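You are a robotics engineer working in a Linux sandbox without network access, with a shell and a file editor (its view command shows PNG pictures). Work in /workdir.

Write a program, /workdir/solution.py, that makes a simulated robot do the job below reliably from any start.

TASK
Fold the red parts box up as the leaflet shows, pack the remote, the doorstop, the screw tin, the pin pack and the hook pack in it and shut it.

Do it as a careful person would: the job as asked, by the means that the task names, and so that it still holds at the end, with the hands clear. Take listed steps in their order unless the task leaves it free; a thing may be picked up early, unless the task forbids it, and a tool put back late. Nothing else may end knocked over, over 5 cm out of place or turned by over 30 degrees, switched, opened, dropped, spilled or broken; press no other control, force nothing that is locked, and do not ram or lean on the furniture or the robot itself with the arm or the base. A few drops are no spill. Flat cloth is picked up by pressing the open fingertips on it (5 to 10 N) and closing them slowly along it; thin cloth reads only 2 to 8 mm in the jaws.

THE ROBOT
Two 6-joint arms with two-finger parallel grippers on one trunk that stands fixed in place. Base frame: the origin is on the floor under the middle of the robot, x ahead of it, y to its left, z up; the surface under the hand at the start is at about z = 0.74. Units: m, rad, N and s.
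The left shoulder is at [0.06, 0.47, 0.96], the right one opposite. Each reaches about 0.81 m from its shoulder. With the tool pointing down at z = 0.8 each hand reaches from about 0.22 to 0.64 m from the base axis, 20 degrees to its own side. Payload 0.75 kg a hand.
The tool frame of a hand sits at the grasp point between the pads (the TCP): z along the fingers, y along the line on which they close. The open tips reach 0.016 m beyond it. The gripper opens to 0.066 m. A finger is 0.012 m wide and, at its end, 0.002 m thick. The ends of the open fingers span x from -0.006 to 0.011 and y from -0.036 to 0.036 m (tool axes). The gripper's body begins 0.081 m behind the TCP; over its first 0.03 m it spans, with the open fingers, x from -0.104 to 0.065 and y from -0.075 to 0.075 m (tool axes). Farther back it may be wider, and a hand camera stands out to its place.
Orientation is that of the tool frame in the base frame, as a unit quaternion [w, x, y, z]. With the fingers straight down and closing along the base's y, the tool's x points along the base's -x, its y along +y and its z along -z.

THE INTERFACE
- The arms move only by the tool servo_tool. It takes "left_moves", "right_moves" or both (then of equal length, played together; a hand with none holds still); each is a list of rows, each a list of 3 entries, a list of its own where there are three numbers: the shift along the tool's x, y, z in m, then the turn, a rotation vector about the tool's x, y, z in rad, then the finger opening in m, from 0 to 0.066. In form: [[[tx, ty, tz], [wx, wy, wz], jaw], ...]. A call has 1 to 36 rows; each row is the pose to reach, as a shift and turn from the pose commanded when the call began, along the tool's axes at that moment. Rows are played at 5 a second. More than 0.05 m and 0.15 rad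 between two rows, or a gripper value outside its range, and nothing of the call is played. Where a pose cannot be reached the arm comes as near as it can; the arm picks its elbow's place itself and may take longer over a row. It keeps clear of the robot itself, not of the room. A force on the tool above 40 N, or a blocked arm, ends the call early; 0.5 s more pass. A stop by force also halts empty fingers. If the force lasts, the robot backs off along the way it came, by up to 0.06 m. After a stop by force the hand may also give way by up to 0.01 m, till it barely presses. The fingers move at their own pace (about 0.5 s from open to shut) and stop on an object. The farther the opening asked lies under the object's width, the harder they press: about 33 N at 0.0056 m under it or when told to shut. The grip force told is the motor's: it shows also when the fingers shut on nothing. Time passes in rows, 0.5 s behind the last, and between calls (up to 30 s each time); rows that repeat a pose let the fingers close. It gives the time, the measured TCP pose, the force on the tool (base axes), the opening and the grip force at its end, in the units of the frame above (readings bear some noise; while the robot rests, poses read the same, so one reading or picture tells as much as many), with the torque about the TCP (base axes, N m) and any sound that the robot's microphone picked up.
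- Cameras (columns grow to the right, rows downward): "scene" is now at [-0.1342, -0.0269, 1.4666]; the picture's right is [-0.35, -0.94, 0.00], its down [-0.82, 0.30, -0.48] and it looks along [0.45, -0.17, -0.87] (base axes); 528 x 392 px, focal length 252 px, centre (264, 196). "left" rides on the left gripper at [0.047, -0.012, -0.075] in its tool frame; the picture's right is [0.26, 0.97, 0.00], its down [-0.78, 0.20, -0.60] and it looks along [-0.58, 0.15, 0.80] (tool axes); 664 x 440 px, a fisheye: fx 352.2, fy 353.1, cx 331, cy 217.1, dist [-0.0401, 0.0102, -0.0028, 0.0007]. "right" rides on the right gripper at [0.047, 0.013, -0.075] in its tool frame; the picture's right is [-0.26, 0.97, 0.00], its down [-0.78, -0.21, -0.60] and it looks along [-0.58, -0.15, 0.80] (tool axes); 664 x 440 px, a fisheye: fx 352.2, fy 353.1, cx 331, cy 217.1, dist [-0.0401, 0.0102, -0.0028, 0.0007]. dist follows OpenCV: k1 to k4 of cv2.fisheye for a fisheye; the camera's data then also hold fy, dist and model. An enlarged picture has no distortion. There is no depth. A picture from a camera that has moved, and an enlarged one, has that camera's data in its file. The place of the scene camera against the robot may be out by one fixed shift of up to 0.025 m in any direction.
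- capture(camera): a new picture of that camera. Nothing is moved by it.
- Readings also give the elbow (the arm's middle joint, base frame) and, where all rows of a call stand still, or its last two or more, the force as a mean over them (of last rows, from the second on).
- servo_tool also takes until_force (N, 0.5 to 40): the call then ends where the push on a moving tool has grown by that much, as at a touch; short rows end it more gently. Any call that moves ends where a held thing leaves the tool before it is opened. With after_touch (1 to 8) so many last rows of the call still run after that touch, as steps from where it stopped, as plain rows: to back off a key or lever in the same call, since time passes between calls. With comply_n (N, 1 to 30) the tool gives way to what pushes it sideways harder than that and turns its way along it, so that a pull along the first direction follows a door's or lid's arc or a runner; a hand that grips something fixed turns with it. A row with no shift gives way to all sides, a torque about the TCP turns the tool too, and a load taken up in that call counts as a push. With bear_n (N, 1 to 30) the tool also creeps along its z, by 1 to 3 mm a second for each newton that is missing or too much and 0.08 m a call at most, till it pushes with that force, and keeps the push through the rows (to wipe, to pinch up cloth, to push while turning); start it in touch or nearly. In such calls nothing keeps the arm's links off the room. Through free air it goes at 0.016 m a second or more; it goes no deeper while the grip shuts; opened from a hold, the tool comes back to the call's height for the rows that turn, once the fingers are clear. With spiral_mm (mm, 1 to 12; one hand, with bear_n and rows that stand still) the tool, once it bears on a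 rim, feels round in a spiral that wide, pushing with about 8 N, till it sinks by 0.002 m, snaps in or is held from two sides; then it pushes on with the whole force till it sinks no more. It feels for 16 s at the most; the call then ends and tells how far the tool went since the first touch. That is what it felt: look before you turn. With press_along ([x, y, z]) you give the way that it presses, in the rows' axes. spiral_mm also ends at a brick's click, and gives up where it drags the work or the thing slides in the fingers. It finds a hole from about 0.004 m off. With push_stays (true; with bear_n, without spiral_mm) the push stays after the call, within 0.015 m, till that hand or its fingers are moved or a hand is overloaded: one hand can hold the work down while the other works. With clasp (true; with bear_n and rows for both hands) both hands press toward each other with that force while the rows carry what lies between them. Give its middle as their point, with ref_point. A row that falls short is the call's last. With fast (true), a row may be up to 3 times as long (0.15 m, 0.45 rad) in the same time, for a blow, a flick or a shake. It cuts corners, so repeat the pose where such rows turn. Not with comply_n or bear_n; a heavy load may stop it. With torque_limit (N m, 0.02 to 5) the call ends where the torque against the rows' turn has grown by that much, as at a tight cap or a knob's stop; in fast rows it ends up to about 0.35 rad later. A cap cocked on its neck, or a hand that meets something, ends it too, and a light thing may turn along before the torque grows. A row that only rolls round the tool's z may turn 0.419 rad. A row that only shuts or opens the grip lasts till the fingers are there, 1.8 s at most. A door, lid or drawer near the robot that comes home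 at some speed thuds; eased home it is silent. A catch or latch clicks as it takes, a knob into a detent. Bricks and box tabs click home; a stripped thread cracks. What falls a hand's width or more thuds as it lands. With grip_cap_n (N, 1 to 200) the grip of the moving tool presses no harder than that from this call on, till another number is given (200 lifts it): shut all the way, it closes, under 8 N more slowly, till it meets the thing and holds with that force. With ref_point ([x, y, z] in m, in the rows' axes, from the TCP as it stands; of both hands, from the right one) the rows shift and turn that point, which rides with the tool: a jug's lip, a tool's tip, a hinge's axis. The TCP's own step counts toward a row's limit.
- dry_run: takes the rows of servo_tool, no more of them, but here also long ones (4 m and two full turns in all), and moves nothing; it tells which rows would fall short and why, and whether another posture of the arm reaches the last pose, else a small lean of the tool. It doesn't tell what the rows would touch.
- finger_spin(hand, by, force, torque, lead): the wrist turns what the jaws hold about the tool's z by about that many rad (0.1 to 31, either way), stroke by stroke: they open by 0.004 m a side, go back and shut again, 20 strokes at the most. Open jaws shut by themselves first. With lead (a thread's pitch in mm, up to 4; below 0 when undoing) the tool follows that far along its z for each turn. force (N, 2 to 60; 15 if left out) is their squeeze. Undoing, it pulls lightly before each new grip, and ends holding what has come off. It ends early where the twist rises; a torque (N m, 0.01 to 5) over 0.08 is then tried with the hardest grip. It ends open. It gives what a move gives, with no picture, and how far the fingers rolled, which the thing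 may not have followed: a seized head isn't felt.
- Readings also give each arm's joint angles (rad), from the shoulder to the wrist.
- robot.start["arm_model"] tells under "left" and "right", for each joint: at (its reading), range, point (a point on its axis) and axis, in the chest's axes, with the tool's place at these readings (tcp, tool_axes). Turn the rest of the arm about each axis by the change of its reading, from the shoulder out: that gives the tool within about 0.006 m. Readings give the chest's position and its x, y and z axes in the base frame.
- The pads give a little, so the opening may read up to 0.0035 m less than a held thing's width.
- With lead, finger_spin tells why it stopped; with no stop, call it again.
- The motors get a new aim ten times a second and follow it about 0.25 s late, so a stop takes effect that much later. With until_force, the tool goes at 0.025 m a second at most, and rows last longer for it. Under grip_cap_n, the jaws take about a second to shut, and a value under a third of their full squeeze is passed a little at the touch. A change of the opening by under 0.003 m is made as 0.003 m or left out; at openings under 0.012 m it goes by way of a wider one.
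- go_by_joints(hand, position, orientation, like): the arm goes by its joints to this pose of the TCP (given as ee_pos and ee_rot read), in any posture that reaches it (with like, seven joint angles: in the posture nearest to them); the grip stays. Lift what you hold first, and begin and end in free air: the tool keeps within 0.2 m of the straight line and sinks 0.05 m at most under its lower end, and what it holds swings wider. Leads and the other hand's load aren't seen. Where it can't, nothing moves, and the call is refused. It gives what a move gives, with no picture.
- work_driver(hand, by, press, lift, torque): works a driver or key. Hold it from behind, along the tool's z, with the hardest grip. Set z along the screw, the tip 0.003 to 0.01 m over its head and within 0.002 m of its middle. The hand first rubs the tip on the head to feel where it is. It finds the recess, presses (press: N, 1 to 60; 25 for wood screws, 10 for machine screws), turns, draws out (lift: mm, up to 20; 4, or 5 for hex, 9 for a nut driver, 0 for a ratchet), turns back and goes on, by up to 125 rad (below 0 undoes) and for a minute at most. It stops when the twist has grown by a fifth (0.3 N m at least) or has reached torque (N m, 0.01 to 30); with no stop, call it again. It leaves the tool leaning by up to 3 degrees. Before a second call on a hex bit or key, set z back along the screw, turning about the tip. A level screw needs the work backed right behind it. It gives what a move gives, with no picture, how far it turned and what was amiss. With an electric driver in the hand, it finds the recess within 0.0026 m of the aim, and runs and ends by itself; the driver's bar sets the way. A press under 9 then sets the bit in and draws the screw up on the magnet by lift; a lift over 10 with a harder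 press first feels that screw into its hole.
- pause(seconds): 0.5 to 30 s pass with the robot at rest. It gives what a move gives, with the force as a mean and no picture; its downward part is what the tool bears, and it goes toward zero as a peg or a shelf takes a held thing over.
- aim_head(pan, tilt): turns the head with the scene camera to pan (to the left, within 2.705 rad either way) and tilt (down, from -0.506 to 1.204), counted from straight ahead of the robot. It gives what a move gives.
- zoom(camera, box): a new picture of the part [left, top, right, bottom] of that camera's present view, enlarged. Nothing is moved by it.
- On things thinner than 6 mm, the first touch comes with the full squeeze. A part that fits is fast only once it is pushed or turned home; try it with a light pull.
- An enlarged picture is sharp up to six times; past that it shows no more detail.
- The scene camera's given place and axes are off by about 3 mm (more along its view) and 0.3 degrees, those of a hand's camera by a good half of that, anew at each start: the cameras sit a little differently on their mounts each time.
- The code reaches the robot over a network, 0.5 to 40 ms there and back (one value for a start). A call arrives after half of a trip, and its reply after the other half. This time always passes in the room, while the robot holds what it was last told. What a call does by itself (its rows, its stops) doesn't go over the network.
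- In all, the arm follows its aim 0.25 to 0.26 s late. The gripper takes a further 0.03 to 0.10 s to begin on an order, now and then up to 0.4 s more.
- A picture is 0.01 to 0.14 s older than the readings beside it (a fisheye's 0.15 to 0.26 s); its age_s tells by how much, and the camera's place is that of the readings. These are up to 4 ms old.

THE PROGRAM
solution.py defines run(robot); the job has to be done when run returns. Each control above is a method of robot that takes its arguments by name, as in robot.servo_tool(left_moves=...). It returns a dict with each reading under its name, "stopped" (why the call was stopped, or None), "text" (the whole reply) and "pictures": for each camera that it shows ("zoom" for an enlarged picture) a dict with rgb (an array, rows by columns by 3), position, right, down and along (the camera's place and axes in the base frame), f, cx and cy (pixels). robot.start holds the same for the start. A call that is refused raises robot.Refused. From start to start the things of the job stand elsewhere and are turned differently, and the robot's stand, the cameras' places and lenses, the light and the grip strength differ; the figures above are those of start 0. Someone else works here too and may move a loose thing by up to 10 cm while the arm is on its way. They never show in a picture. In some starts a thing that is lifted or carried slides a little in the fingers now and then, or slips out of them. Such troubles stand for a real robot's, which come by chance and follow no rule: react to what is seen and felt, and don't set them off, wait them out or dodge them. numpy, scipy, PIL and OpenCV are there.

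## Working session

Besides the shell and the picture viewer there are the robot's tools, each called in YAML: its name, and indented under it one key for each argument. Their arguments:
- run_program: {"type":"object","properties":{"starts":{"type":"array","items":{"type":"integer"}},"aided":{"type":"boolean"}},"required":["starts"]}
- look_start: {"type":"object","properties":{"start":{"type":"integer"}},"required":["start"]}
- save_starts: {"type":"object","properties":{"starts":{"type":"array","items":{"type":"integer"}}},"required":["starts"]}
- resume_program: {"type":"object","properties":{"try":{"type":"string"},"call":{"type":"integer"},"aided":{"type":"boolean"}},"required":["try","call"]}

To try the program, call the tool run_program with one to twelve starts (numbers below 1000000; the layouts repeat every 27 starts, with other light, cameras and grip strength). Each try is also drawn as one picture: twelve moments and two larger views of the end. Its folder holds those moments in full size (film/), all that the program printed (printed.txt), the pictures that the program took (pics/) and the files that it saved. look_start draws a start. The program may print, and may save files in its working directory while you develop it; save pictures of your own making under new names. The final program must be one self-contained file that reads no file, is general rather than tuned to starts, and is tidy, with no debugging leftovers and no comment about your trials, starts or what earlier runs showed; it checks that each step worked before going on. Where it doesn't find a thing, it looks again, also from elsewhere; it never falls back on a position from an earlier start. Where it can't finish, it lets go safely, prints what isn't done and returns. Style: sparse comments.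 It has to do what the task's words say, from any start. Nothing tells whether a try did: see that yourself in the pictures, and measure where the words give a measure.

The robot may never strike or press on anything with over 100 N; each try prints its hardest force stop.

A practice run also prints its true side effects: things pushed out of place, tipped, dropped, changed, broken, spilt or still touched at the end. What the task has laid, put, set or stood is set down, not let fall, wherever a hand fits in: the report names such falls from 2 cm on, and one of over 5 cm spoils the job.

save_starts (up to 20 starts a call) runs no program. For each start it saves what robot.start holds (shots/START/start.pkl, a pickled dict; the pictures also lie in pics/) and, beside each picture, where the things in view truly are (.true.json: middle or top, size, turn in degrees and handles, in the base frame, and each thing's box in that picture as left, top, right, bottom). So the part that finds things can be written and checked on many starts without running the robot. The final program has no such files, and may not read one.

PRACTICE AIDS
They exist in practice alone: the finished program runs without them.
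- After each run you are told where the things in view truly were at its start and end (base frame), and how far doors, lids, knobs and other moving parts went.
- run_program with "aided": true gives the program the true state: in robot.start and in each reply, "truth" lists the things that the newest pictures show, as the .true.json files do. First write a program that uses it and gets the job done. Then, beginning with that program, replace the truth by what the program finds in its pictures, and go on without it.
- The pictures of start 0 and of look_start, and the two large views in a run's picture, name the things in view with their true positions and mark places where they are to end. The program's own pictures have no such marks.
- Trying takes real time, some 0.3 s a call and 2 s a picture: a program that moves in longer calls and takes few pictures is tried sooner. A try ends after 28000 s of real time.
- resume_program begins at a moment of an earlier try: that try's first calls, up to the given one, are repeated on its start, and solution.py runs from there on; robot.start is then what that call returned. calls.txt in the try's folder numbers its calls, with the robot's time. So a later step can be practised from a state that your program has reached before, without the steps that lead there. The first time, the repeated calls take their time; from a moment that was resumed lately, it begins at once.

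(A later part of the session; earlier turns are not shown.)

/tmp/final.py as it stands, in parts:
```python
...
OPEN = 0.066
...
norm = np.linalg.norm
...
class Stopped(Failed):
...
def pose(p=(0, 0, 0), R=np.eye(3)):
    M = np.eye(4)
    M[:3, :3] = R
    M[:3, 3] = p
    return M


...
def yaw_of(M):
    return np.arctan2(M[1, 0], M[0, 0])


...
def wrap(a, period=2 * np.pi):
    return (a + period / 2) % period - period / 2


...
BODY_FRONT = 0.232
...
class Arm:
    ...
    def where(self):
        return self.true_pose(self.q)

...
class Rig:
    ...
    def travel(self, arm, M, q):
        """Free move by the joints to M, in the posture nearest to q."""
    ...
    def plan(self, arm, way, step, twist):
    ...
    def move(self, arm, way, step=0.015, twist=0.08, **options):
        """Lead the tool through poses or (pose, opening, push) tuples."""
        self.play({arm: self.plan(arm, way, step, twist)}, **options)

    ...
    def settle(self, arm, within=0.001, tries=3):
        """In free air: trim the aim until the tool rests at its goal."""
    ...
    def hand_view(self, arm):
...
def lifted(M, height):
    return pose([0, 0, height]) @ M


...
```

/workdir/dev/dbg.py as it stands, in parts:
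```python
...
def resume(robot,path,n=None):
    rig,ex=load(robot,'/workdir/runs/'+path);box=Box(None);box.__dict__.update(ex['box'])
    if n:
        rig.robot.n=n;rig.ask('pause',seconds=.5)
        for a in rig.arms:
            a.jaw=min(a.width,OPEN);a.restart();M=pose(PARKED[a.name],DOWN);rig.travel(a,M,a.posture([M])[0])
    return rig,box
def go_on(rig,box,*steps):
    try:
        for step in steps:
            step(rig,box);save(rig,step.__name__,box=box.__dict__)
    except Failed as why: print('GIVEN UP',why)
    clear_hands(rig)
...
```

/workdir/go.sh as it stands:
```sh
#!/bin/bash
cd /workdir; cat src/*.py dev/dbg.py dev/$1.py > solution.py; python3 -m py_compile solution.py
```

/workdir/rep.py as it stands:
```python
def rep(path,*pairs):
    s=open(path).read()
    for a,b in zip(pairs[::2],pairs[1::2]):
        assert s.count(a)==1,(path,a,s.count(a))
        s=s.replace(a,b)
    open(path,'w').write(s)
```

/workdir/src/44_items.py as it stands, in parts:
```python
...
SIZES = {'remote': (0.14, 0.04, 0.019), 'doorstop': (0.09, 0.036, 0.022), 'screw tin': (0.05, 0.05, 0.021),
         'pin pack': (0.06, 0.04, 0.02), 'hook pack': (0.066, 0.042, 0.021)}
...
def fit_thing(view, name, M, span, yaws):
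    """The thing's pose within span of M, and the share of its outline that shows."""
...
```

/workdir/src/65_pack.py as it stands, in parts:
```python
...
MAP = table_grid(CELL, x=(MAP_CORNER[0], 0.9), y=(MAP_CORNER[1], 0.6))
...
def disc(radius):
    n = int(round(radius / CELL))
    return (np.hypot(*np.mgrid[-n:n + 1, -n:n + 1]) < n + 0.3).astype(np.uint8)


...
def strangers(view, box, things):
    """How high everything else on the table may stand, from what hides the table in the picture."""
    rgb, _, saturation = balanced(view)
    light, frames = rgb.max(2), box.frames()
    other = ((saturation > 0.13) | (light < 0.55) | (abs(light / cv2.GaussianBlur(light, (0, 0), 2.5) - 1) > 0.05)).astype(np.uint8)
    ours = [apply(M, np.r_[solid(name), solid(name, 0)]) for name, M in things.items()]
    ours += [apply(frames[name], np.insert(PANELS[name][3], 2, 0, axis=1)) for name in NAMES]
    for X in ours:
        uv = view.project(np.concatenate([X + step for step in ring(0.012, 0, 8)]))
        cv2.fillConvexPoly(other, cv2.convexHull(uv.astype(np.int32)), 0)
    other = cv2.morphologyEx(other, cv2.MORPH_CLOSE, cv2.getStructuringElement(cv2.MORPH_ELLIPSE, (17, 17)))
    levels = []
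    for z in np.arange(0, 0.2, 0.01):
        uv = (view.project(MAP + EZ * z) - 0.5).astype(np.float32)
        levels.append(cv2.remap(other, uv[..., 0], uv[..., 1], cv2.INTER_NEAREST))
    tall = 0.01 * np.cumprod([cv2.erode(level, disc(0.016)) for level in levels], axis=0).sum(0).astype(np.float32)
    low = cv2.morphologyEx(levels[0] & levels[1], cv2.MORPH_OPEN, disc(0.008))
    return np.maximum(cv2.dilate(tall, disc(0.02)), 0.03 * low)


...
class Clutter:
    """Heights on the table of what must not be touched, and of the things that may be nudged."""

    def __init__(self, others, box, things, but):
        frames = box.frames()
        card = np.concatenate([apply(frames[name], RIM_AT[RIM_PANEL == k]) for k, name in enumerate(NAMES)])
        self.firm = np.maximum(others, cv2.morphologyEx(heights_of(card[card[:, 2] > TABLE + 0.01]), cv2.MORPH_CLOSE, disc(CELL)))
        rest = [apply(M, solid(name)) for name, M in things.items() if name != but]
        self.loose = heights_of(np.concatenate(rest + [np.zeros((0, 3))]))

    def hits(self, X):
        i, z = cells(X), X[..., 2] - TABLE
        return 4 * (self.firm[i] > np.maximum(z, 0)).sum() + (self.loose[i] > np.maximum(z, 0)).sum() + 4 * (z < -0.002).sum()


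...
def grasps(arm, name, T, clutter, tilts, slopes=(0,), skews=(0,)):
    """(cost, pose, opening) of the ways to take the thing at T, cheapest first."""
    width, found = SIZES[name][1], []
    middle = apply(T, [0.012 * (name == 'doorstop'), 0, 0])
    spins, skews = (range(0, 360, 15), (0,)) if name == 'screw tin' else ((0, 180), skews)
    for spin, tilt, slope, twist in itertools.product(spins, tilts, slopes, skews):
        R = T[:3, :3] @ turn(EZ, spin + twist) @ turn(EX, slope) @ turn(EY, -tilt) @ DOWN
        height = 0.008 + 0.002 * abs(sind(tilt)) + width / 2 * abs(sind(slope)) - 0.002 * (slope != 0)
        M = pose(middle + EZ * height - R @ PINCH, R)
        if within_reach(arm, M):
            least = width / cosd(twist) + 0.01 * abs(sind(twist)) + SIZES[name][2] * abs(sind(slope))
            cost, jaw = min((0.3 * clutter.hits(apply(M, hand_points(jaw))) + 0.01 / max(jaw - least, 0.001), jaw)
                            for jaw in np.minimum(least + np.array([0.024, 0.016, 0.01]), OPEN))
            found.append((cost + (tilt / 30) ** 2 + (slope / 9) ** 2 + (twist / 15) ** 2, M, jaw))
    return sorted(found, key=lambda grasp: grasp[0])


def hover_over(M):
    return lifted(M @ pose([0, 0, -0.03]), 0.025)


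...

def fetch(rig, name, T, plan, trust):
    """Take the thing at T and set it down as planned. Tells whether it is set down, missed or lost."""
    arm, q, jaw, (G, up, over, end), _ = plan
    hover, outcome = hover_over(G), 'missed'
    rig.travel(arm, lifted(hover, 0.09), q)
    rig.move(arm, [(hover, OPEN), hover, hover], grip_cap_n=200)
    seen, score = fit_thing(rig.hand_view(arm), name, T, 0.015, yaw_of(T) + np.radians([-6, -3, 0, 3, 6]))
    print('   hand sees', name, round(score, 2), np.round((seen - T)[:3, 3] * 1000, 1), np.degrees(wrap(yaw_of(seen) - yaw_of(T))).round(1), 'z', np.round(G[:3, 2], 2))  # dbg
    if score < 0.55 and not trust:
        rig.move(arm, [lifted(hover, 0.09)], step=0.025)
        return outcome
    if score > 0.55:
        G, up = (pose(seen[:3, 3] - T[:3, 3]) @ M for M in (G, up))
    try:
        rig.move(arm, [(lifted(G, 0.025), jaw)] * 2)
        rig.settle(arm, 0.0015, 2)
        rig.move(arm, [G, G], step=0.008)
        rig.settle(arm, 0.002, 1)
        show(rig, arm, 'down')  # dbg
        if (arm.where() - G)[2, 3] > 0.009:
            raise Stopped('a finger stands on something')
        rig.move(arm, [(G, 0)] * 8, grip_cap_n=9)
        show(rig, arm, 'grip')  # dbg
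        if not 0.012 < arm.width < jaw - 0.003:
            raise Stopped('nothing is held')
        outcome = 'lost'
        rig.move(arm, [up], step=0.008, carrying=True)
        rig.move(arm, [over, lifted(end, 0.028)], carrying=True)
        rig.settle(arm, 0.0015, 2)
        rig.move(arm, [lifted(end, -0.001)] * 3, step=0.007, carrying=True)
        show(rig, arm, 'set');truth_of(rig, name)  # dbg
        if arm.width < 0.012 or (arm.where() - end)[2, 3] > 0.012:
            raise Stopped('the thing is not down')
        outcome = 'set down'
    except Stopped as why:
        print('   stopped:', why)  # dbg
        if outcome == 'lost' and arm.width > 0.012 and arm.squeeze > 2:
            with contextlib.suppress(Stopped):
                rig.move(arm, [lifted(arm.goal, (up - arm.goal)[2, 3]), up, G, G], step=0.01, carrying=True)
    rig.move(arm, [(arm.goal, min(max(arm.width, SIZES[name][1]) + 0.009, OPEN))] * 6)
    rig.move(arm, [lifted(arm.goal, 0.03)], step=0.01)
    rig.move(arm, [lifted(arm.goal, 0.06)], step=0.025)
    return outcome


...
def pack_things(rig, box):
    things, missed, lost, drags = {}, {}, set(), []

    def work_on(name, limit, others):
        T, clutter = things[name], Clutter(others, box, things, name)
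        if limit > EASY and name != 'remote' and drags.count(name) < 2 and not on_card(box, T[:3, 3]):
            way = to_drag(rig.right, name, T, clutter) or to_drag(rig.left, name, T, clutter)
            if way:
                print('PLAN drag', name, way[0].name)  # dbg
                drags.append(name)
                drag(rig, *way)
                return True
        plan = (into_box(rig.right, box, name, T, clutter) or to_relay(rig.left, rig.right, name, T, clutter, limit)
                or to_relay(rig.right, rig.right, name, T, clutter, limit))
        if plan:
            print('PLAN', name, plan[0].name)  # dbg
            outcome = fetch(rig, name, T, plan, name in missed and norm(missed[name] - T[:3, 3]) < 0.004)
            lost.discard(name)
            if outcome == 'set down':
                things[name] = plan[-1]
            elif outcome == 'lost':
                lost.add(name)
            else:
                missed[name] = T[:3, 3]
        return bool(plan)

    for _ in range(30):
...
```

```bash
cd /workdir; sed -n 286,312p runs/077_start45/printed.txt | cut -c1-200; awk '$1>=590 && $1<=625' runs/077_start45/calls.txt | cut -c1-160; awk '$1>=596 && $1<=615' runs/077_start45/trace.txt | cut -c1-200; ls runs/077_start45; ls runs/077_start45/pics | wc -l
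```

```text
   locate 0.95 [ 0.389 -0.179] 0.0 near=87 nbe=90 far=89 fbe=89 | T [0.38, -0.181, 0.741] 0/0 flap=70 nw=91
   look remote 0.49 [ 0.259 -0.164  0.74 ] 89
   look remote 0.49 [ 0.26  -0.212  0.74 ] 90
   look remote 0.45 [ 0.265 -0.411  0.74 ] 90
   look remote 1.0 [0.327 0.146 0.74 ] 4
   look doorstop 0.35 [ 0.292 -0.136  0.743] 99
   look doorstop 0.28 [ 0.295 -0.438  0.743] 99
   look doorstop 0.31 [ 0.29  -0.377  0.74 ] 111
   look doorstop 1.0 [0.327 0.283 0.74 ] 89
   look screw tin 0.53 [ 0.498 -0.303  0.74 ] -6
   look screw tin 0.41 [ 0.53  -0.478  0.74 ] -6
   look screw tin 0.37 [ 0.556 -0.224  0.74 ] -6
   look screw tin 1.0 [0.448 0.258 0.74 ] -6
   look pin pack 0.98 [0.636 0.231 0.74 ] 3
   look hook pack 0.88 [0.576 0.147 0.74 ] 141
   relay cost 0.4 jaw 0.064
PLAN remote left
   hand sees remote 0.83 [-0.5  1.   0. ] 0.5 z [ 0.  0. -1.]
down     t=1082 l tip [337.  139.2 757.8] off [ 6.5 -8.1 13.8] rot [-1.7 -1.3 -0.4] F [-11.   12.9  32.9] w 0.0644 0.1
   stopped: a finger stands on something
   locate 0.96 [ 0.389 -0.179] 0.0 near=87 nbe=90 far=89 fbe=89 | T [0.38, -0.181, 0.741] 0/0 flap=70 nw=91
   look remote 0.25 [0.315 0.148 0.74 ] 96
   look remote 0.49 [ 0.259 -0.164  0.74 ] 89
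   look remote 0.5 [ 0.26 -0.21  0.74] 90
   look remote 0.45 [ 0.265 -0.411  0.74 ] 90
   look remote 0.75 [0.27  0.095 0.74 ] 3
   look remote 0.65 [0.304 0.097 0.74 ] 3
590 1063.1 s servo_tool
591 1065.5 s go_by_joints
592 1065.5 s zoom
593 1065.8 s zoom
594 1066.1 s zoom
595 1066.1 s zoom
596 1066.8 s zoom
597 1066.9 s zoom
598 1067.0 s zoom
599 1068.0 s zoom
600 1068.4 s zoom
601 1068.5 s zoom
602 1068.6 s zoom
603 1069.1 s zoom
604 1069.5 s zoom
605 1069.5 s zoom
606 1069.6 s zoom
607 1070.0 s zoom
608 1070.4 s zoom
609 1070.9 s zoom
610 1076.4 s go_by_joints
611 1078.5 s servo_tool
612 1078.5 s capture
613 1080.0 s servo_tool
614 1081.5 s servo_tool
615 1082.2 s servo_tool
616 1084.0 s servo_tool
617 1085.1 s servo_tool
618 1086.2 s servo_tool
619 1087.4 s servo_tool
620 1088.7 s servo_tool
621 1090.5 s go_by_joints
622 1090.5 s zoom
623 1090.8 s zoom
624 1090.8 s zoom
625 1090.8 s zoom
610 t=1076 go_by l n=0 p=[326. 146. 905.] z=[-0.01  0.02 -1.  ] w=0.0037 0.2 F=[-6.4, 8.2, 0.3] | [0.38, -0.181, 0.741] 0/0 ffe=90 flap=70 front=90 inner=99 nfe=90 top=80
611 t=1078 servo l n=8 p=[327. 146. 816.] z=[-0.    0.02 -1.  ] w=0.0658 0.0 F=[1.6, -1.4, 4.8] | [0.38, -0.181, 0.741] 0/0 ffe=90 front=90 inner=99 near=89 nfe=90 top=80
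613 t=1080 servo l n=4 p=[327. 147. 786.] z=[-0.    0.02 -1.  ] w=0.0658 0.1 F=[2.1, -1.7, 4.4] | [0.38, -0.181, 0.741] 0/0 ffe=90 front=90 inner=99 near=89 nfe=90 top=80
614 t=1082 servo l n=5 p=[329. 144. 774.] z=[ 0.01  0.   -1.  ] w=0.0644 0.0 F=[-7.1, 10.3, 26.8] | [0.38, -0.181, 0.741] 0/0 ffe=90 front=90 inner=99 near=89 nfe=90 top=80
615 t=1082 servo l n=1 p=[332. 140. 774.] z=[ 0.02 -0.01 -1.  ] w=0.0644 0.1 F=[-11.0, 12.9, 32.9] | [0.38, -0.181, 0.741] 0/0 ffe=90 front=90 inner=99 near=89 nfe=90 top=80
calls.txt
ck_fold_ears.pkl
ck_fold_lid_edges.pkl
ck_front.pkl
ck_held.pkl
ck_lock_front.pkl
ck_pack_things.pkl
ck_raise_sides.pkl
ck_raised.pkl
ck_shut_box.pkl
ck_survey.pkl
film
film.png
locates.pkl
pics
printed.txt
solution.py
trace.txt
530
```

```bash
cd /workdir; grep -n "STOP" runs/077_start42/printed.txt | grep -v "left the tool" | cut -c1-260; n=$(grep "STOP" runs/077_start42/printed.txt | grep -v "left the tool" | tail -1 | awk '{print $2}'); awk -v n=$n '$1>=n-8 && $1<=n+4' runs/077_start42/trace.txt | cut -c1-130; grep -B6 -A4 "STOP $n" runs/077_start42/printed.txt | cut -c1-250
```

```text
34:STOP 114 servo_tool stopped in row 2 (right hand): the force on the tool passed its limit at 42 N (the readings are from after the stop); the commanded pose is now the measured one
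169:STOP 361 servo_tool stopped in row 2 (right hand): the force on the tool passed its limit at 44 N (the readings are from after the stop); the commanded pose is now the measured one
346:STOP 692 servo_tool stopped in row 1 (right hand): the force on the tool passed its limit at 40 N (the readings are from after the stop); the commanded pose is now the measured one
684 t=1164 servo r n=1 p=[335.   8. 786.] z=[ 0.02 -0.   -1.  ] w=0.066 0.2 F=[-1.3, -2.9, 3.1] | [0.391, -0.183, 0.741] 0/0 far=8
685 t=1166 servo r n=5 p=[335.   7. 760.] z=[ 0.02  0.   -1.  ] w=0.066 0.1 F=[1.8, 3.4, 4.2] | [0.391, -0.183, 0.741] 0/0 far=89 
686 t=1169 servo r n=8 p=[334.   5. 757.] z=[ 0.02 -0.01 -1.  ] w=0.0484 7.3 F=[-1.9, -4.9, 2.4] | [0.391, -0.183, 0.741] 0/0 far=
687 t=1171 servo r n=10 p=[335.   5. 827.] z=[ 0.01 -0.02 -1.  ] w=0.0484 6.8 F=[0.5, 0.4, -7.2] | [0.391, -0.183, 0.741] 0/0 far=
688 t=1177 servo r n=23 p=[ 391. -240.  788.] z=[ 0.01 -0.02 -1.  ] w=0.0484 7.4 F=[1.4, 2.3, 3.5] | [0.391, -0.183, 0.741] 0/0 fa
689 t=1177 servo r n=1 p=[ 390. -240.  788.] z=[ 0.01 -0.01 -1.  ] w=0.0484 7.1 F=[7.1, 6.2, -8.1] | [0.391, -0.183, 0.741] 0/0 fa
690 t=1178 servo r n=1 p=[ 392. -238.  791.] z=[ 0.01 -0.   -1.  ] w=0.0484 7.2 F=[8.9, 6.3, -5.7] | [0.391, -0.183, 0.741] 0/0 fa
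691 t=1180 servo r n=7 p=[ 391. -239.  764.] z=[ 0.02  0.   -1.  ] w=0.0484 7.2 F=[-0.2, 0.1, 2.5] | [0.391, -0.183, 0.741] 0/0 fa
692 t=1181 servo r n=6 p=[ 391. -238.  764.] z=[ 0.02  0.   -1.  ] w=0.0556 0.1 F=[-1.8, -2.2, 1.6] | [0.392, -0.183, 0.741] 0/0 f
693 t=1182 servo r n=3 p=[ 391. -238.  764.] z=[ 0.01  0.   -1.  ] w=0.066 0.0 F=[0.4, 0.6, 3.8] | [0.392, -0.183, 0.741] 0/0 far=
694 t=1184 servo r n=6 p=[ 391. -239.  873.] z=[ 0.01 -0.   -1.  ] w=0.066 0.1 F=[0.4, 0.6, -7.4] | [0.392, -0.183, 0.741] 0/0 far
695 t=1187 go_by r n=0 p=[ 296. -625. 1079.] z=[-0.01 -0.02 -1.  ] w=0.066 0.0 F=[1.2, 0.2, -5.7] | [0.392, -0.183, 0.741] 0/0 fla
PLAN screw tin right
   hand sees screw tin 0.88 [ 1.  -0.5  0. ] -9.5 z [ 0.  0. -1.]
down     t=1166 r tip [335.2   8.6 743.4] off [ 0.2  0.1 -0.6] rot [ 0.2 -0.2 -0.3] F [1.8 3.4 4.2] w 0.066 0.1
grip     t=1169 r tip [333.8   6.5 740.6] off [-1.1 -2.1 -3.4] rot [-0.5  0.1 -0.3] F [-1.9 -4.9  2.4] w 0.0484 7.3
set      t=1180 r tip [ 392.2 -237.3  747.9] off [-0.2  0.   1.9] rot [ 0.4 -0.1 -0.3] F [-0.2  0.1  2.5] w 0.0484 7.2
   TRUE screw tin [0.392, -0.237, 0.758] 90.0 1
STOP 692 servo_tool stopped in row 1 (right hand): the force on the tool passed its limit at 40 N (the readings are from after the stop); the commanded pose is now the measured one
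   locate 0.97 [ 0.392 -0.18 ] 0.3 near=88 nbe=89 far=88 fbe=89 | T [0.392, -0.183, 0.741] 0/0 flap=64 nw=93
   look remote 0.88 [ 0.452 -0.186  0.743] 92
   look doorstop 1.0 [ 0.393 -0.157  0.743] -90
   look screw tin 0.16 [0.336 0.001 0.74 ] -6
```

```bash
cd /workdir; cat dev/e34.py; cat dev/full.py; cat > /tmp/ed.py <<'EOF'
import sys; sys.path.insert(0,'/workdir')
from rep import rep
rep('/workdir/src/65_pack.py',
'''def fetch(rig, name, T, plan, trust):
    """Take the thing at T and set it down as planned. Tells whether it is set down, missed or lost."""
    arm, q, jaw, (G, up, over, end), _ = plan
    hover, outcome = hover_over(G), 'missed'
    rig.travel(arm, lifted(hover, 0.09), q)
    rig.move(arm, [(hover, OPEN), hover, hover], grip_cap_n=200)
    seen, score = fit_thing(rig.hand_view(arm), name, T, 0.015, yaw_of(T) + np.radians([-6, -3, 0, 3, 6]))
    print('   hand sees', name, round(score, 2), np.round((seen - T)[:3, 3] * 1000, 1), np.degrees(wrap(yaw_of(seen) - yaw_of(T))).round(1), 'z', np.round(G[:3, 2], 2))  # dbg
    if score < 0.55 and not trust:
        rig.move(arm, [lifted(hover, 0.09)], step=0.025)
        return outcome
    if score > 0.55:
        G, up = (pose(seen[:3, 3] - T[:3, 3]) @ M for M in (G, up))
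    try:
        rig.move(arm, [(lifted(G, 0.025), jaw)] * 2)
        rig.settle(arm, 0.0015, 2)
        rig.move(arm, [G, G], step=0.008)
''',
'''def hand_sees(rig, arm, name, T):
    """How far from T the hand's camera sees the thing, and how clearly."""
    seen, score = fit_thing(rig.hand_view(arm), name, T, 0.015, yaw_of(T) + np.radians([-6, -3, 0, 3, 6]))
    print('   hand sees', name, round(score, 2), np.round((seen - T)[:3, 3] * 1000, 1), np.degrees(wrap(yaw_of(seen) - yaw_of(T))).round(1), 'z', np.round(arm.goal[:3, 2], 2))  # dbg
    return (seen - T)[:3, 3], score


def fetch(rig, name, T, plan, trust):
    """Take the thing at T and set it down as planned. Tells whether it is set down, missed or lost."""
    arm, q, jaw, (G, up, over, end), _ = plan
    hover, outcome = hover_over(G), 'missed'
    rig.travel(arm, lifted(hover, 0.09), q)
    rig.move(arm, [(hover, OPEN), hover, hover], grip_cap_n=200)
    off, score = hand_sees(rig, arm, name, T)
    try:
        if score > 0.55:
            G, up = pose(off) @ G, pose(off) @ up
        elif not trust:
            raise Stopped('the thing is not there')
        rig.move(arm, [(lifted(G, 0.025), jaw)] * 2)
        rig.settle(arm, 0.0015, 2)
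        off_now, score_now = hand_sees(rig, arm, name, T)
        if not trust and (score_now < 0.6 * score or norm(off_now - off) > 0.008):
            raise Stopped('the thing has moved')
        rig.move(arm, [G, G], step=0.008)
''',
'''        outcome = 'lost'
        rig.move(arm, [up], step=0.008, carrying=True)
''',
'''        outcome, end = 'lost', lifted(end, (arm.where() - G)[2, 3])
        rig.move(arm, [up], step=0.008, carrying=True)
''',
'''    rig.move(arm, [(arm.goal, min(max(arm.width, SIZES[name][1]) + 0.009, OPEN))] * 6)
    rig.move(arm, [lifted(arm.goal, 0.03)], step=0.01)
''',
'''    with contextlib.suppress(Stopped):
        rig.move(arm, [(arm.goal, min(max(arm.width, SIZES[name][1]) + 0.009, OPEN))] * 6)
    rig.move(arm, [arm.goal, lifted(arm.goal, 0.03)], step=0.01)
''',
'''    """Heights on the table of what must not be touched, and of the things that may be nudged."""

    def __init__(self, others, box, things, but):
        frames = box.frames()
''',
'''    """Heights on the table of what must not be touched and of the things that may be nudged, and the grasps that missed."""

    def __init__(self, others, box, things, but, misses):
        self.misses, frames = misses, box.frames()
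''',
'''            found.append((cost + (tilt / 30) ** 2''',
'''            cost += sum(norm(M - miss) < 0.05 for miss in clutter.misses)
            found.append((cost + (tilt / 30) ** 2''',
'''    things, missed, lost, drags = {}, {}, set(), []
''',
'''    things, missed, lost, drags, misses = {}, {}, set(), [], []
''',
'''Clutter(others, box, things, name)''','''Clutter(others, box, things, name, misses)''',
'''                missed[name] = T[:3, 3]
''',
'''                missed[name] = T[:3, 3]
                misses.append(plan[3][0])
''')
EOF
python3 /tmp/ed.py; cat > dev/e35.py <<'EOF'


def run(robot):
    rig,box=resume(robot,'077_start45/ck_fold_lid_edges.pkl')
    go_on(rig,box,pack_things)
EOF
./go.sh e35
```

```text
def run(robot):
    rig,box=resume(robot,'062_start4/ck_raised.pkl')
    QUIET.extend(['front','inner','top','near front ear','far front ear','near back ear','far back ear','near','far'])
    go_on(rig,box,shut_box)
    look(rig,box.B,(0,0,.03),.13)
```

resume_program:
  try: "077_start45"
  call: 582
  aided: true

```text
start 45: the program ran to its end; ended at 1544 s after 473 calls; force stops 1, the hardest at 40 N; side effects: none; picture: runs/078_start45/film.png
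truly, at the start (base frame, m): red parts box middle [0.394, -0.109, 0.741], turned -171.0 degrees; remote middle [0.321, 0.144, 0.749], turned -87.0 degrees; red parts box inside top [0.395, -0.111, 0.743], turned -171.0 degrees; doorstop middle [0.32, 0.279, 0.751], turned 89.0 degrees; screw tin middle [0.442, 0.254, 0.75], turned -158.0 degrees; pin pack middle [0.629, 0.226, 0.75], turned 93.0 degrees; hook pack middle [0.568, 0.143, 0.75], turned -130.0 degrees; red parts box right side middle [0.268, -0.13, 0.741], turned to 0.0 degrees (shut 90.0, open 0.0); red parts box front wall middle [0.375, 0.008, 0.741], turned to -0.0 degrees (shut 90.0, open 0.0); red parts box right front ear middle [0.249, -0.014, 0.741], turned to -0.0 degrees (shut 90.0, open 0.0); red parts box wall top middle [0.37, 0.037, 0.741], turned to -0.0 degrees (shut 90.0, open 0.0); red parts box inner wall middle [0.366, 0.066, 0.741], turned to -0.0 degrees (shut 90.0, open 0.0); red parts box back wall middle [0.413, -0.226, 0.741], turned to -0.0 degrees (shut 90.0, open 0.0); red parts box right back ear middle [0.287, -0.246, 0.741], turned to 0.0 degrees (shut 90.0, open 0.0); red parts box left side middle [0.521, -0.088, 0.741], turned to 0.0 degrees (shut 90.0, open 0.0); red parts box left front ear middle [0.502, 0.028, 0.741], turned to -0.0 degrees (shut 90.0, open 0.0)
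truly, at the end (base frame, m): red parts box middle [0.383, -0.181, 0.741], turned -180.0 degrees; remote middle [0.436, -0.178, 0.752], turned 0.0 degrees; red parts box inside top [0.383, -0.183, 0.743], turned -180.0 degrees; doorstop middle [0.384, -0.163, 0.754], turned 89.0 degrees; screw tin middle [0.387, -0.235, 0.753], turned 87.0 degrees; pin pack middle [0.328, -0.148, 0.753], turned 180.0 degrees; hook pack middle [0.328, -0.223, 0.753], turned 179.0 degrees; top hub middle [0.28, 0.39, 0.756], turned 90.0 degrees; tension knob middle [0.28, 0.48, 0.752], turned 90.0 degrees; red parts box lid flap middle [0.384, -0.506, 0.762], turned to 69.5 degrees (shut 90.0, open 0.0); worn brake middle [0.28, 0.575, 0.756], turned 90.0 degrees; new brake middle [0.39, 0.39, 0.756], turned 90.0 degrees; red parts box right lid wing middle [0.287, -0.416, 0.762], turned to 90.6 degrees (shut 90.0, open 0.0); film dispenser stand middle [0.405, 0.525, 0.817], turned -90.0 degrees; narrow film roll middle [0.49, 0.39, 0.79], turned 90.0 degrees; red parts box lid middle [0.384, -0.412, 0.741], turned to -0.0 degrees (shut 90.0, open 0.0)
truly, parts that move: red parts box right side turns from 90 (shut) to 0 (open) degrees: 0 at the start, 0 to 143.4 on the way, 88.7 at the end; red parts box front wall turns from 90 (shut) to 0 (open) degrees: -0 at the start, -2.5 to 92.1 on the way, 89.5 at the end; red parts box right front ear turns from 90 (shut) to 0 (open) degrees: -0 at the start, -20.2 to 155.3 on the way, 89.6 at the end; red parts box wall top turns from 90 (shut) to 0 (open) degrees: -0 at the start, -0.2 to 80.4 on the way, 80.2 at the end; red parts box inner wall turns from 90 (shut) to 0 (open) degrees: -0 at the start, -0 to 153.9 on the way, 99 at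 the end; red parts box back wall turns from 90 (shut) to 0 (open) degrees: -0 at the start, -1 to 0.4 on the way, 0 at the end; red parts box right back ear turns from 90 (shut) to 0 (open) degrees: 0 at the start, -20.2 to 155.9 on the way, 88.8 at the end; red parts box left side turns from 90 (shut) to 0 (open) degrees: 0 at the start, 0 to 140.9 on the way, 88.7 at the end
 ] 91
   look remote 0.5 [ 0.257 -0.212  0.74 ] 90
   look remote 0.44 [ 0.263 -0.413  0.74 ] 91
   look remote 0.75 [0.267 0.1   0.74 ] 2
   look remote 0.65 [0.301 0.102 0.74 ] 2
   look remote 0.5 [ 0.256 -0.163  0.74 ] 90
   look doorstop 0.97 [ 0.389 -0.161  0.743] 90
   look screw tin 1.0 [ 0.391 -0.233  0.743] -6
   look pin pack 0.98 [ 0.333 -0.145  0.743] 91
   look hook pack 0.94 [ 0.332 -0.22   0.743] 90
   look remote 0.58 [ 0.278 -0.038  0.74 ] 119
   look remote 0.53 [ 0.615 -0.267  0.74 ] 172
   look remote 0.51 [ 0.327 -0.036  0.74 ] 64
   look remote 0.86 [0.267 0.102 0.74 ] 2
   look remote 0.55 [ 0.243 -0.152  0.74 ] 72
   look remote 0.46 [0.611 0.005 0.74 ] 150
   relay cost 0.4 jaw 0.064
PLAN remote left
   hand sees remote 0.81 [-1.5 -1.   0. ] 0.5 z [ 0.  0. -1.]
   hand sees remote 0.83 [-1. -1.  0.] 0.8 z [ 0.  0. -1.]
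down     t=1489 l tip [268.6 102.7 743.4] off [-0.5  1.4 -0.6] rot [ 0.2  0.3 -0.2] F [-0.3  1.4  3.5] w 0.0655 0.0
grip     t=1493 l tip [268.6 102.7 742.3] off [-0.4  1.3 -1.7] rot [ 0.1  0.3 -0.2] F [-3.1  4.4  4. ] w 0.0398 8.1
set      t=1501 l tip [334.9   9.8 741.5] off [ 0.9 -0.4  0.3] rot [ 0.1 -0.3 -0. ] F [-3.2  5.6  3. ] w 0.0398 8.0
   TRUE remote [0.326, 0.006, 0.75] -87.0 0
   locate 0.96 [ 0.387 -0.179] 0.2 near=88 nbe=90 far=89 fbe=89 | T [0.377, -0.181, 0.741] 0/0 flap=70 nw=91
   look remote 1.0 [0.332 0.009 0.74 ] 4
   look doorstop 0.98 [ 0.389 -0.161  0.743] 90
   look screw tin 1.0 [ 0.391 -0.233  0.743] -6
   look pin pack 0.97 [ 0.333 -0.145  0.743] 90
   look hook pack 0.93 [ 0.332 -0.22   0.743] 90
PLAN remote right
   hand sees remote 0.86 [-0.5  0.   0. ] -0.8 z [ 0.  0. -1.]
   hand sees remote 0.87 [-1.  0.  0.] -1.5 z [ 0.  0. -1.]
down     t=1521 r tip [334.3   8.  740.3] off [-1.2 -1.3 -3.7] rot [0.  0.2 0. ] F [10.2 18.1 -5.4] w 0.0658 0.0
grip     t=1524 r tip [333.2   6.9 740.8] off [-2.3 -2.4 -3.2] rot [-0.1  0.4 -0. ] F [2.4 3.4 0.3] w 0.0398 8.3
set      t=1535 r tip [ 443.5 -175.4  744. ] off [0.9 3.6 1.3] rot [ 0.6 -0.2  0.3] F [-1.3  0.3  6.5] w 0.0398 8.5
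   TRUE remote [0.436, -0.178, 0.753] 0.0 0
   locate 0.95 [ 0.392 -0.179] 0.3 near=88 nbe=90 far=89 fbe=89 | T [0.383, -0.181, 0.741] 0/0 flap=70 nw=91
   look remote 0.79 [ 0.444 -0.176  0.743] 90
   look doorstop 0.94 [ 0.394 -0.16   0.743] 89
   look screw tin 1.0 [ 0.395 -0.232  0.743] -6
   look pin pack 0.95 [ 0.337 -0.145  0.743] 90
   look hook pack 0.98 [ 0.337 -0.22   0.743] 90
CHECKPOINT pack_things call 1055
```

```bash
cd /workdir; ls runs | tail -3; grep -n "PLAN\|hand sees\|stopped\|TRUE\|down  \|STOP\|^set\|^grip" runs/078_start45/printed.txt | cut -c1-190
```

```text
077_start42
077_start45
078_start45
19:PLAN remote left
20:   hand sees remote 0.82 [0.  1.5 0. ] 0.0 z [ 0.  0. -1.]
21:   hand sees remote 0.24 [-14.   -9.5   0. ] 11.0 z [ 0.  0. -1.]
22:   stopped: the thing has moved
36:PLAN doorstop left
37:   hand sees doorstop 0.82 [-2.   0.5  0. ] 0.0 z [ 0.  0. -1.]
38:   hand sees doorstop 0.83 [-0.5  0.   0. ] 0.0 z [ 0.  0. -1.]
39:down     t=1100 l tip [325.5 298.5 745.4] off [ 0.  -0.5  1.4] rot [-0.  -0.1 -0.2] F [ 0.  -1.   4.3] w 0.0589 0.1
40:grip     t=1104 l tip [325.9 299.4 744.5] off [0.5 0.4 0.5] rot [ 0.1 -0.3 -0.3] F [-2.1  1.6  3.8] w 0.0352 8.0
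41:set      t=1116 l tip [336.3  24.6 743.8] off [-0.7  0.2  0.3] rot [0.1 0.1 0.4] F [ 3.4 -3.6  4.7] w 0.0352 8.5
42:   TRUE doorstop [0.323, 0.006, 0.751] 64.0 0
54:PLAN remote right
55:   hand sees remote 0.76 [-2.5  1.   0. ] 0.3 z [ 0.31  0.01 -0.95]
56:   hand sees remote 0.75 [-3.  2.  0.] -0.8 z [ 0.31  0.01 -0.95]
59:down     t=1137 r tip [269.3 103.2 765.6] off [-0.2  2.  19.5] rot [ 0.7 -0.1 -0.2] F [-0.4 -1.4  4.4] w 0.066 0.1
60:   stopped: a finger stands on something
73:PLAN doorstop right
74:   hand sees doorstop 0.83 [-0.5 -0.5  0. ] -0.5 z [ 0.  0. -1.]
75:   hand sees doorstop 0.81 [-3. -2.  0.] -0.8 z [ 0.  0. -1.]
76:down     t=1158 r tip [338.1  23.7 745.3] off [0.4 1.2 1.3] rot [ 0.1 -0.4  0.2] F [ -9.5 -17.4   3.5] w 0.0589 0.0
77:grip     t=1162 r tip [338.8  25.8 744.6] off [1.  3.3 0.6] rot [ 0.1 -0.5  0.5] F [-4.4 -8.6  2.5] w 0.0352 7.8
78:set      t=1171 r tip [ 389.6 -141.9  748.3] off [ 0.6 -1.   1.7] rot [ 0.3 -0.2 -0.2] F [-1.  -0.1  1.8] w 0.0352 7.8
79:   TRUE doorstop [0.382, -0.163, 0.754] 89.0 0
92:PLAN screw tin left
93:   hand sees screw tin 0.95 [-0.5  2.   0. ] -9.5 z [ 0.  0. -1.]
94:   hand sees screw tin 0.73 [-1.5  1.5  0. ] -3.5 z [ 0.  0. -1.]
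95:down     t=1197 l tip [450.7 260.2 743.6] off [-0.8  1.2 -0.4] rot [0.2 0.  0.3] F [-0.5  0.3  3.8] w 0.066 0.1
96:grip     t=1200 l tip [450.3 260.4 742.6] off [-1.1  1.4 -1.4] rot [0.1 0.3 0.2] F [-5.6  1.8  4.4] w 0.0488 8.3
97:set      t=1209 l tip [334.7   8.7 742.3] off [1.6 1.1 0.8] rot [-0.1 -0.1  0.2] F [-3.   4.5  4.7] w 0.0488 7.8
98:   TRUE screw tin [0.326, 0.007, 0.751] 171.0 0
110:PLAN screw tin right
111:   hand sees screw tin 0.97 [0.5 0.5 0. ] -12.5 z [ 0.  0. -1.]
112:   hand sees screw tin 0.68 [0.  0.5 0. ] -3.5 z [ 0.  0. -1.]
113:down     t=1230 r tip [337.3   9.2 743.3] off [-0.2 -0.9 -0.7] rot [-0.1  0.   0. ] F [-2.9 -6.3  3.8] w 0.0655 0.0
114:grip     t=1232 r tip [337.5   9.9 743.4] off [ 0.  -0.2 -0.6] rot [ 0.1 -0.   0.2] F [ -6.6 -11.5   4.3] w 0.049 7.8
115:set      t=1242 r tip [ 389.6 -236.4  746.6] off [ 0.2 -0.5  1.1] rot [ 0.1 -0.3  0.3] F [0.6 0.2 7.7] w 0.049 8.1
116:   TRUE screw tin [0.38, -0.235, 0.753] 88.0 0
129:PLAN pin pack left
130:   hand sees pin pack 1.0 [-1.5  1.5  0. ] 0.0 z [ 0.17  0.01 -0.98]
131:   hand sees pin pack 0.89 [-1. -1.  0.] 0.0 z [ 0.17  0.01 -0.98]
132:down     t=1264 l tip [631.7 230.2 745.2] off [ 0.4 -1.7  1.5] rot [ 0.  -0.2 -0.1] F [-20.2  10.1   2.9] w 0.0658 0.1
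133:grip     t=1267 l tip [633.9 230.7 745.1] off [ 2.6 -1.1  1.4] rot [-0.2 -0.7 -0.2] F [ 4.  -1.5  1.5] w 0.0393 7.5
134:set      t=1277 l tip [328.6   8.9 746.5] off [0.4 1.6 2.4] rot [ 0.2 -0.1 -0.1] F [-0.9 -0.8  8.7] w 0.0393 7.9
135:   TRUE pin pack [0.322, 0.005, 0.75] 146.0 0
147:PLAN pin pack right
148:   hand sees pin pack 0.97 [-1.5 -1.5  0. ] 0.0 z [ 0.  0. -1.]
149:   hand sees pin pack 0.98 [-1.5 -1.   0. ] 0.0 z [ 0.  0. -1.]
150:down     t=1300 r tip [330.8   9.8 740.9] off [-1.  -0.6 -3.1] rot [-0.5  0.3  0.1] F [ 2.4  4.5 -5. ] w 0.0651 0.0
151:grip     t=1303 r tip [331.6  10.  741.6] off [-0.1 -0.3 -2.4] rot [-0.1 -0.1 -0.3] F [ 9.  16.2  0.3] w 0.0393 7.9
152:set      t=1313 r tip [ 333.5 -142.2  744.8] off [-0.6 -1.1  1.2] rot [-0.2  0.2  0.2] F [-1.2 -2.6  5.2] w 0.0393 8.2
153:   TRUE pin pack [0.326, -0.148, 0.753] 180.0 0
166:PLAN hook pack left
167:   hand sees hook pack 1.0 [-1.5  1.   0. ] -0.8 z [ 0.14 -0.11 -0.98]
168:   hand sees hook pack 1.0 [-2.   2.5  0. ] -0.5 z [ 0.14 -0.11 -0.98]
169:down     t=1335 l tip [571.2 151.7 742.3] off [-0.3  2.2 -1.4] rot [ 0.3  0.1 -0. ] F [-13.3   8.3   2. ] w 0.066 0.1
170:grip     t=1338 l tip [573.4 149.3 744.8] off [ 2.  -0.2  1.1] rot [ 0.1 -0.2 -0.1] F [-17.2  11.2   2.1] w 0.0416 8.8
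171:set      t=1348 l tip [332.5  15.4 745.1] off [-0.4  4.   1.4] rot [0.3 0.2 0. ] F [-8.2 12.3  2.9] w 0.0416 8.5
172:   TRUE hook pack [0.325, 0.011, 0.751] 114.0 1
184:PLAN remote right
185:   hand sees remote 0.76 [-1.5  1.   0. ] -0.5 z [ 0.31  0.01 -0.95]
186:   hand sees remote 0.76 [3.  2.5 0. ] 0.5 z [ 0.31  0.01 -0.95]
189:down     t=1368 r tip [270.5 104.1 763.2] off [-0.   2.9 17.2] rot [ 0.7  0.1 -0.1] F [-1.1 -7.5  3.1] w 0.0658 0.1
190:   stopped: a finger stands on something
203:PLAN remote right
204:   hand sees remote 0.79 [-3.   0.5  0. ] 0.8 z [ 0.31  0.01 -0.95]
205:   hand sees remote 0.76 [-2.   1.5  0. ] 0.0 z [ 0.31  0.01 -0.95]
208:down     t=1388 r tip [270.1 101.8 765.7] off [ 1.6  1.1 19.7] rot [ 0.  -0.3  0.2] F [-0.6  0.1  3.8] w 0.0658 0.1
209:   stopped: a finger stands on something
222:PLAN hook pack right
223:   hand sees hook pack 1.0 [-1.  -0.5  0. ] 0.5 z [ 0.  0. -1.]
224:   hand sees hook pack 1.0 [ 0.  -0.5  0. ] 0.0 z [ 0.  0. -1.]
225:down     t=1408 r tip [337.9  15.1 744.8] off [1.7 0.  0.8] rot [-0.1  0.   0.6] F [ -9.2 -15.7   2.7] w 0.0658 0.0
226:grip     t=1411 r tip [339.   14.7 744.6] off [ 2.8 -0.3  0.6] rot [-0.3 -0.1  0.4] F [-0.7 -1.8  1.1] w 0.0416 7.3
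227:set      t=1421 r tip [ 333.3 -214.8  747.7] off [-0.6  0.3  1.1] rot [ 0.2  0.2 -0.5] F [ 0.7  0.4 10. ] w 0.0416 7.8
228:   TRUE hook pack [0.325, -0.223, 0.753] 179.0 0
246:PLAN remote right
247:   hand sees remote 0.79 [-0.5 -1.5  0. ] -0.5 z [ 0.31  0.01 -0.95]
248:   hand sees remote 0.78 [2. 0. 0.] -0.3 z [ 0.31  0.01 -0.95]
251:down     t=1454 r tip [271.1 101.1 760.7] off [ 0.9 -0.3 14.7] rot [-0.3 -0.2  0.3] F [ -3.2 -15.9   3.9] w 0.0658 0.0
252:   stopped: a finger stands on something
272:PLAN remote left
273:   hand sees remote 0.81 [-1.5 -1.   0. ] 0.5 z [ 0.  0. -1.]
274:   hand sees remote 0.83 [-1. -1.  0.] 0.8 z [ 0.  0. -1.]
275:down     t=1489 l tip [268.6 102.7 743.4] off [-0.5  1.4 -0.6] rot [ 0.2  0.3 -0.2] F [-0.3  1.4  3.5] w 0.0655 0.0
276:grip     t=1493 l tip [268.6 102.7 742.3] off [-0.4  1.3 -1.7] rot [ 0.1  0.3 -0.2] F [-3.1  4.4  4. ] w 0.0398 8.1
277:set      t=1501 l tip [334.9   9.8 741.5] off [ 0.9 -0.4  0.3] rot [ 0.1 -0.3 -0. ] F [-3.2  5.6  3. ] w 0.0398 8.0
278:   TRUE remote [0.326, 0.006, 0.75] -87.0 0
285:PLAN remote right
286:   hand sees remote 0.86 [-0.5  0.   0. ] -0.8 z [ 0.  0. -1.]
287:   hand sees remote 0.87 [-1.  0.  0.] -1.5 z [ 0.  0. -1.]
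288:down     t=1521 r tip [334.3   8.  740.3] off [-1.2 -1.3 -3.7] rot [0.  0.2 0. ] F [10.2 18.1 -5.4] w 0.0658 0.0
289:grip     t=1524 r tip [333.2   6.9 740.8] off [-2.3 -2.4 -3.2] rot [-0.1  0.4 -0. ] F [2.4 3.4 0.3] w 0.0398 8.3
290:set      t=1535 r tip [ 443.5 -175.4  744. ] off [0.9 3.6 1.3] rot [ 0.6 -0.2  0.3] F [-1.3  0.3  6.5] w 0.0398 8.5
291:   TRUE remote [0.436, -0.178, 0.753] 0.0 0
```

View /workdir/runs/078_start45/film.png

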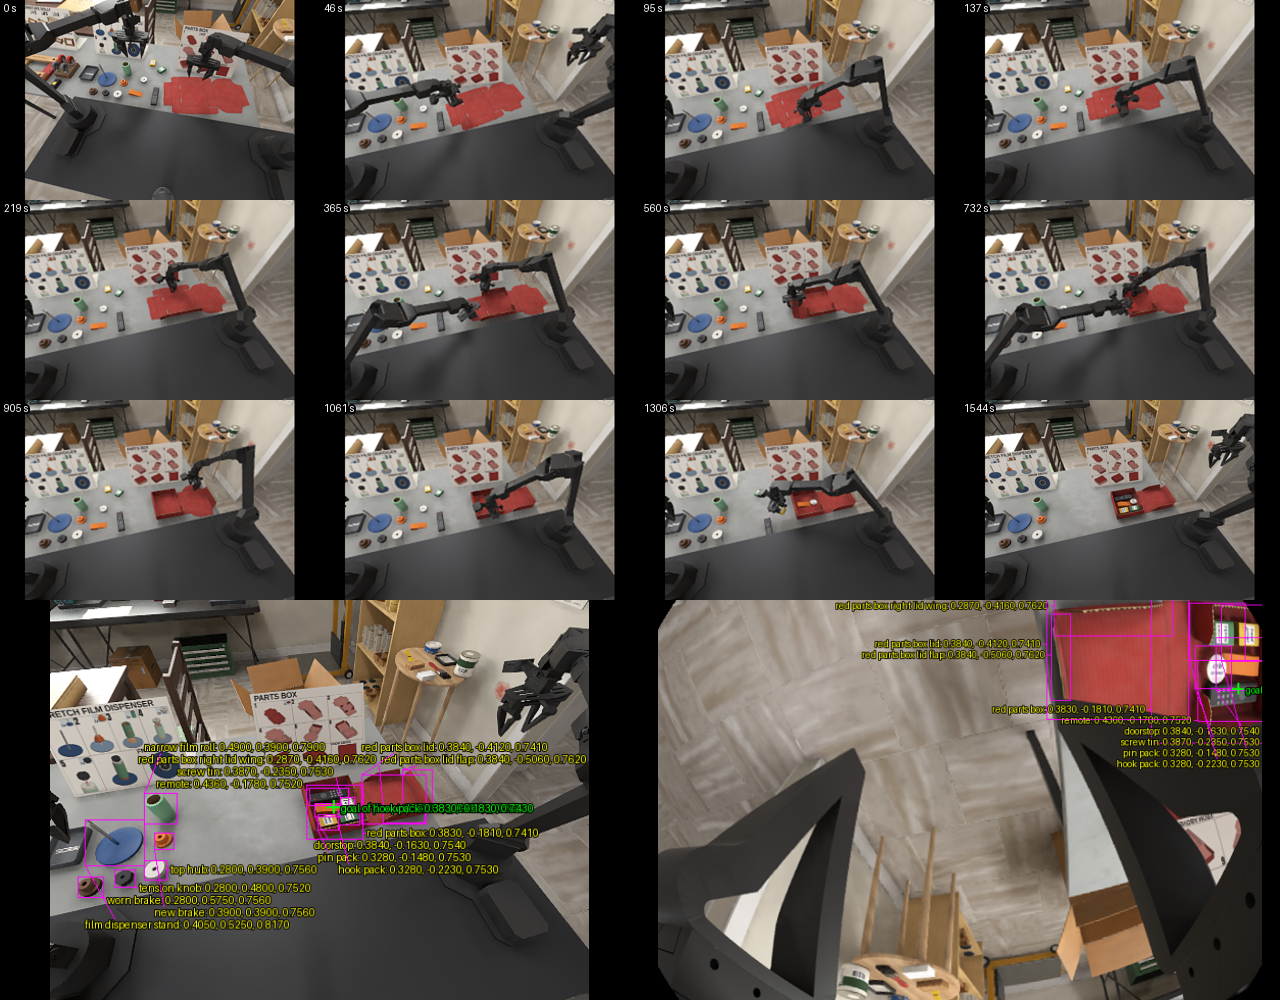

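```bash
cd /workdir; sed -n 57,58p runs/078_start45/printed.txt | cut -c1-330; grep "^STOP" runs/078_start45/printed.txt | cut -c1-200; cat > /tmp/ed.py <<'EOF'
import sys; sys.path.insert(0,'/workdir')
from rep import rep
rep('/workdir/src/65_pack.py',
'''cost += sum(norm(M - miss) < 0.05 for miss in clutter.misses)''','''cost += 2.5 * sum(norm(M - miss) < 0.05 for miss in clutter.misses)''',
'''score_now < 0.6 * score''','''score_now < 0.55 * score''',
'''    return np.maximum(cv2.dilate(tall, disc(0.02)), 0.03 * low)''',
'''    return np.max([cv2.dilate(tall, disc(0.02)), 0.03 * low, 0.05 * (MAP[..., 0] < BODY_FRONT + 0.01)], axis=0)''')
EOF
python3 /tmp/ed.py; cat dev/tools/t3.py | head -40; cat /tmp/pre.py
```

```text
NOTE 670 right hand out of reach, approached as far as the arm can: row 3 (row 3: the arm would meet the robot's body; short by 0.008 m and 0.0 rad) ['stops so far']
NOTE 671 right hand out of reach, approached as far as the arm can: row 1 (row 1: the arm would meet the robot's body; short by 0.008 m and 0.0 rad) ['stops so far']
exec(open('/tmp/trk.py').read())
import sys
rig,x=load(Dummy,'/workdir/runs/053_start4/ck_locked.pkl');L,R=rig.arms
ALL=pickle.load(open('/workdir/dev/all_truth.pkl','rb'))
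box=Box(flat_pose(.39,-.2,0));box.angle.update({f'{a} {b} ear':88 for a in('near','far') for b in('front','back')},near=89,far=89,front=90,top=80,inner=100,flap=60);box.angle['near wing']=box.angle['far wing']=88
ims=[]
for s in map(int,sys.argv[1:]):
    T=ALL[s];things={n:flat_pose(*T[n]['centre'][:2],np.radians(T[n]['yaw']+(0 if n=='doorstop' else 90))) for n in SIZES if n in T}
    others=np.zeros(MAP.shape[:2],np.float32)
    if s in STARTS:
        d=data(s);whole=mkview(d['whole']);t=T['red parts box'];B=flat_pose(*t['centre'][:2],np.radians(t['yaw']-180))
        area=mkview(d['area']);area.M=B@fit_camera(whole,d['B'])[0]@inv(whole.given)@area.M
        others=strangers(area,Box(B),things)
        im=cv2.applyColorMap(np.clip(others*1700,0,255).astype(np.uint8),cv2.COLORMAP_JET);w=area.warp(MAP)[0][...,::-1]
        ims.append(cv2.resize(np.vstack([w[20:190,120:300][::-1,::-1],im[20:190,120:300][::-1,::-1]]),None,fx=2,fy=2,interpolation=cv2.INTER_NEAREST))
    log=[];t0=time.time()
    for _ in range(12):
        todo=[n for n,M in things.items() if not is_packed(box,n,M)]
        if not todo: break
        for limit,name in itertools.product((5,12),todo):
            Tm,cl=things[name],Clutter(others,box,things,name)
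            plan=into_box(R,box,name,Tm,cl) or to_relay(L,R,name,Tm,cl,limit) or to_relay(R,R,name,Tm,cl,limit)
            if plan: break
        else: log.append('FAIL '+str(todo));break
        G=plan[3][0];things[name]=plan[-1]
        log.append(f"{name[:4]}:{plan[0].name[0]} t{np.degrees(np.arccos(-G[2,2])):.0f} s{np.degrees(np.arcsin(G[2,1])):.0f} h{(plan[3][1]-G)[2,3]*1000:.0f}")
    print(s,f'{time.time()-t0:.0f}s',' | '.join(log))
if ims: cv2.imwrite('/tmp/m.png',np.vstack([np.hstack((ims+[ims[0]*0]*5)[k:k+5]) for k in range(0,len(ims),5)]))
import glob
src=''.join(open(f).read() for f in sorted(glob.glob('/workdir/src/*.py')))+open('/workdir/dev/dbg.py').read()
exec(src)
class Dummy:
    start=None;Refused=Exception
def trail(arm,way):
    q,e=arm.posture(way);print('ease',round(float(e),2))
    for M in way:
        q,m=arm.solve(M,q);print('  ',np.round(M[:3,3],3),np.round(q,2),round(m,4))
```

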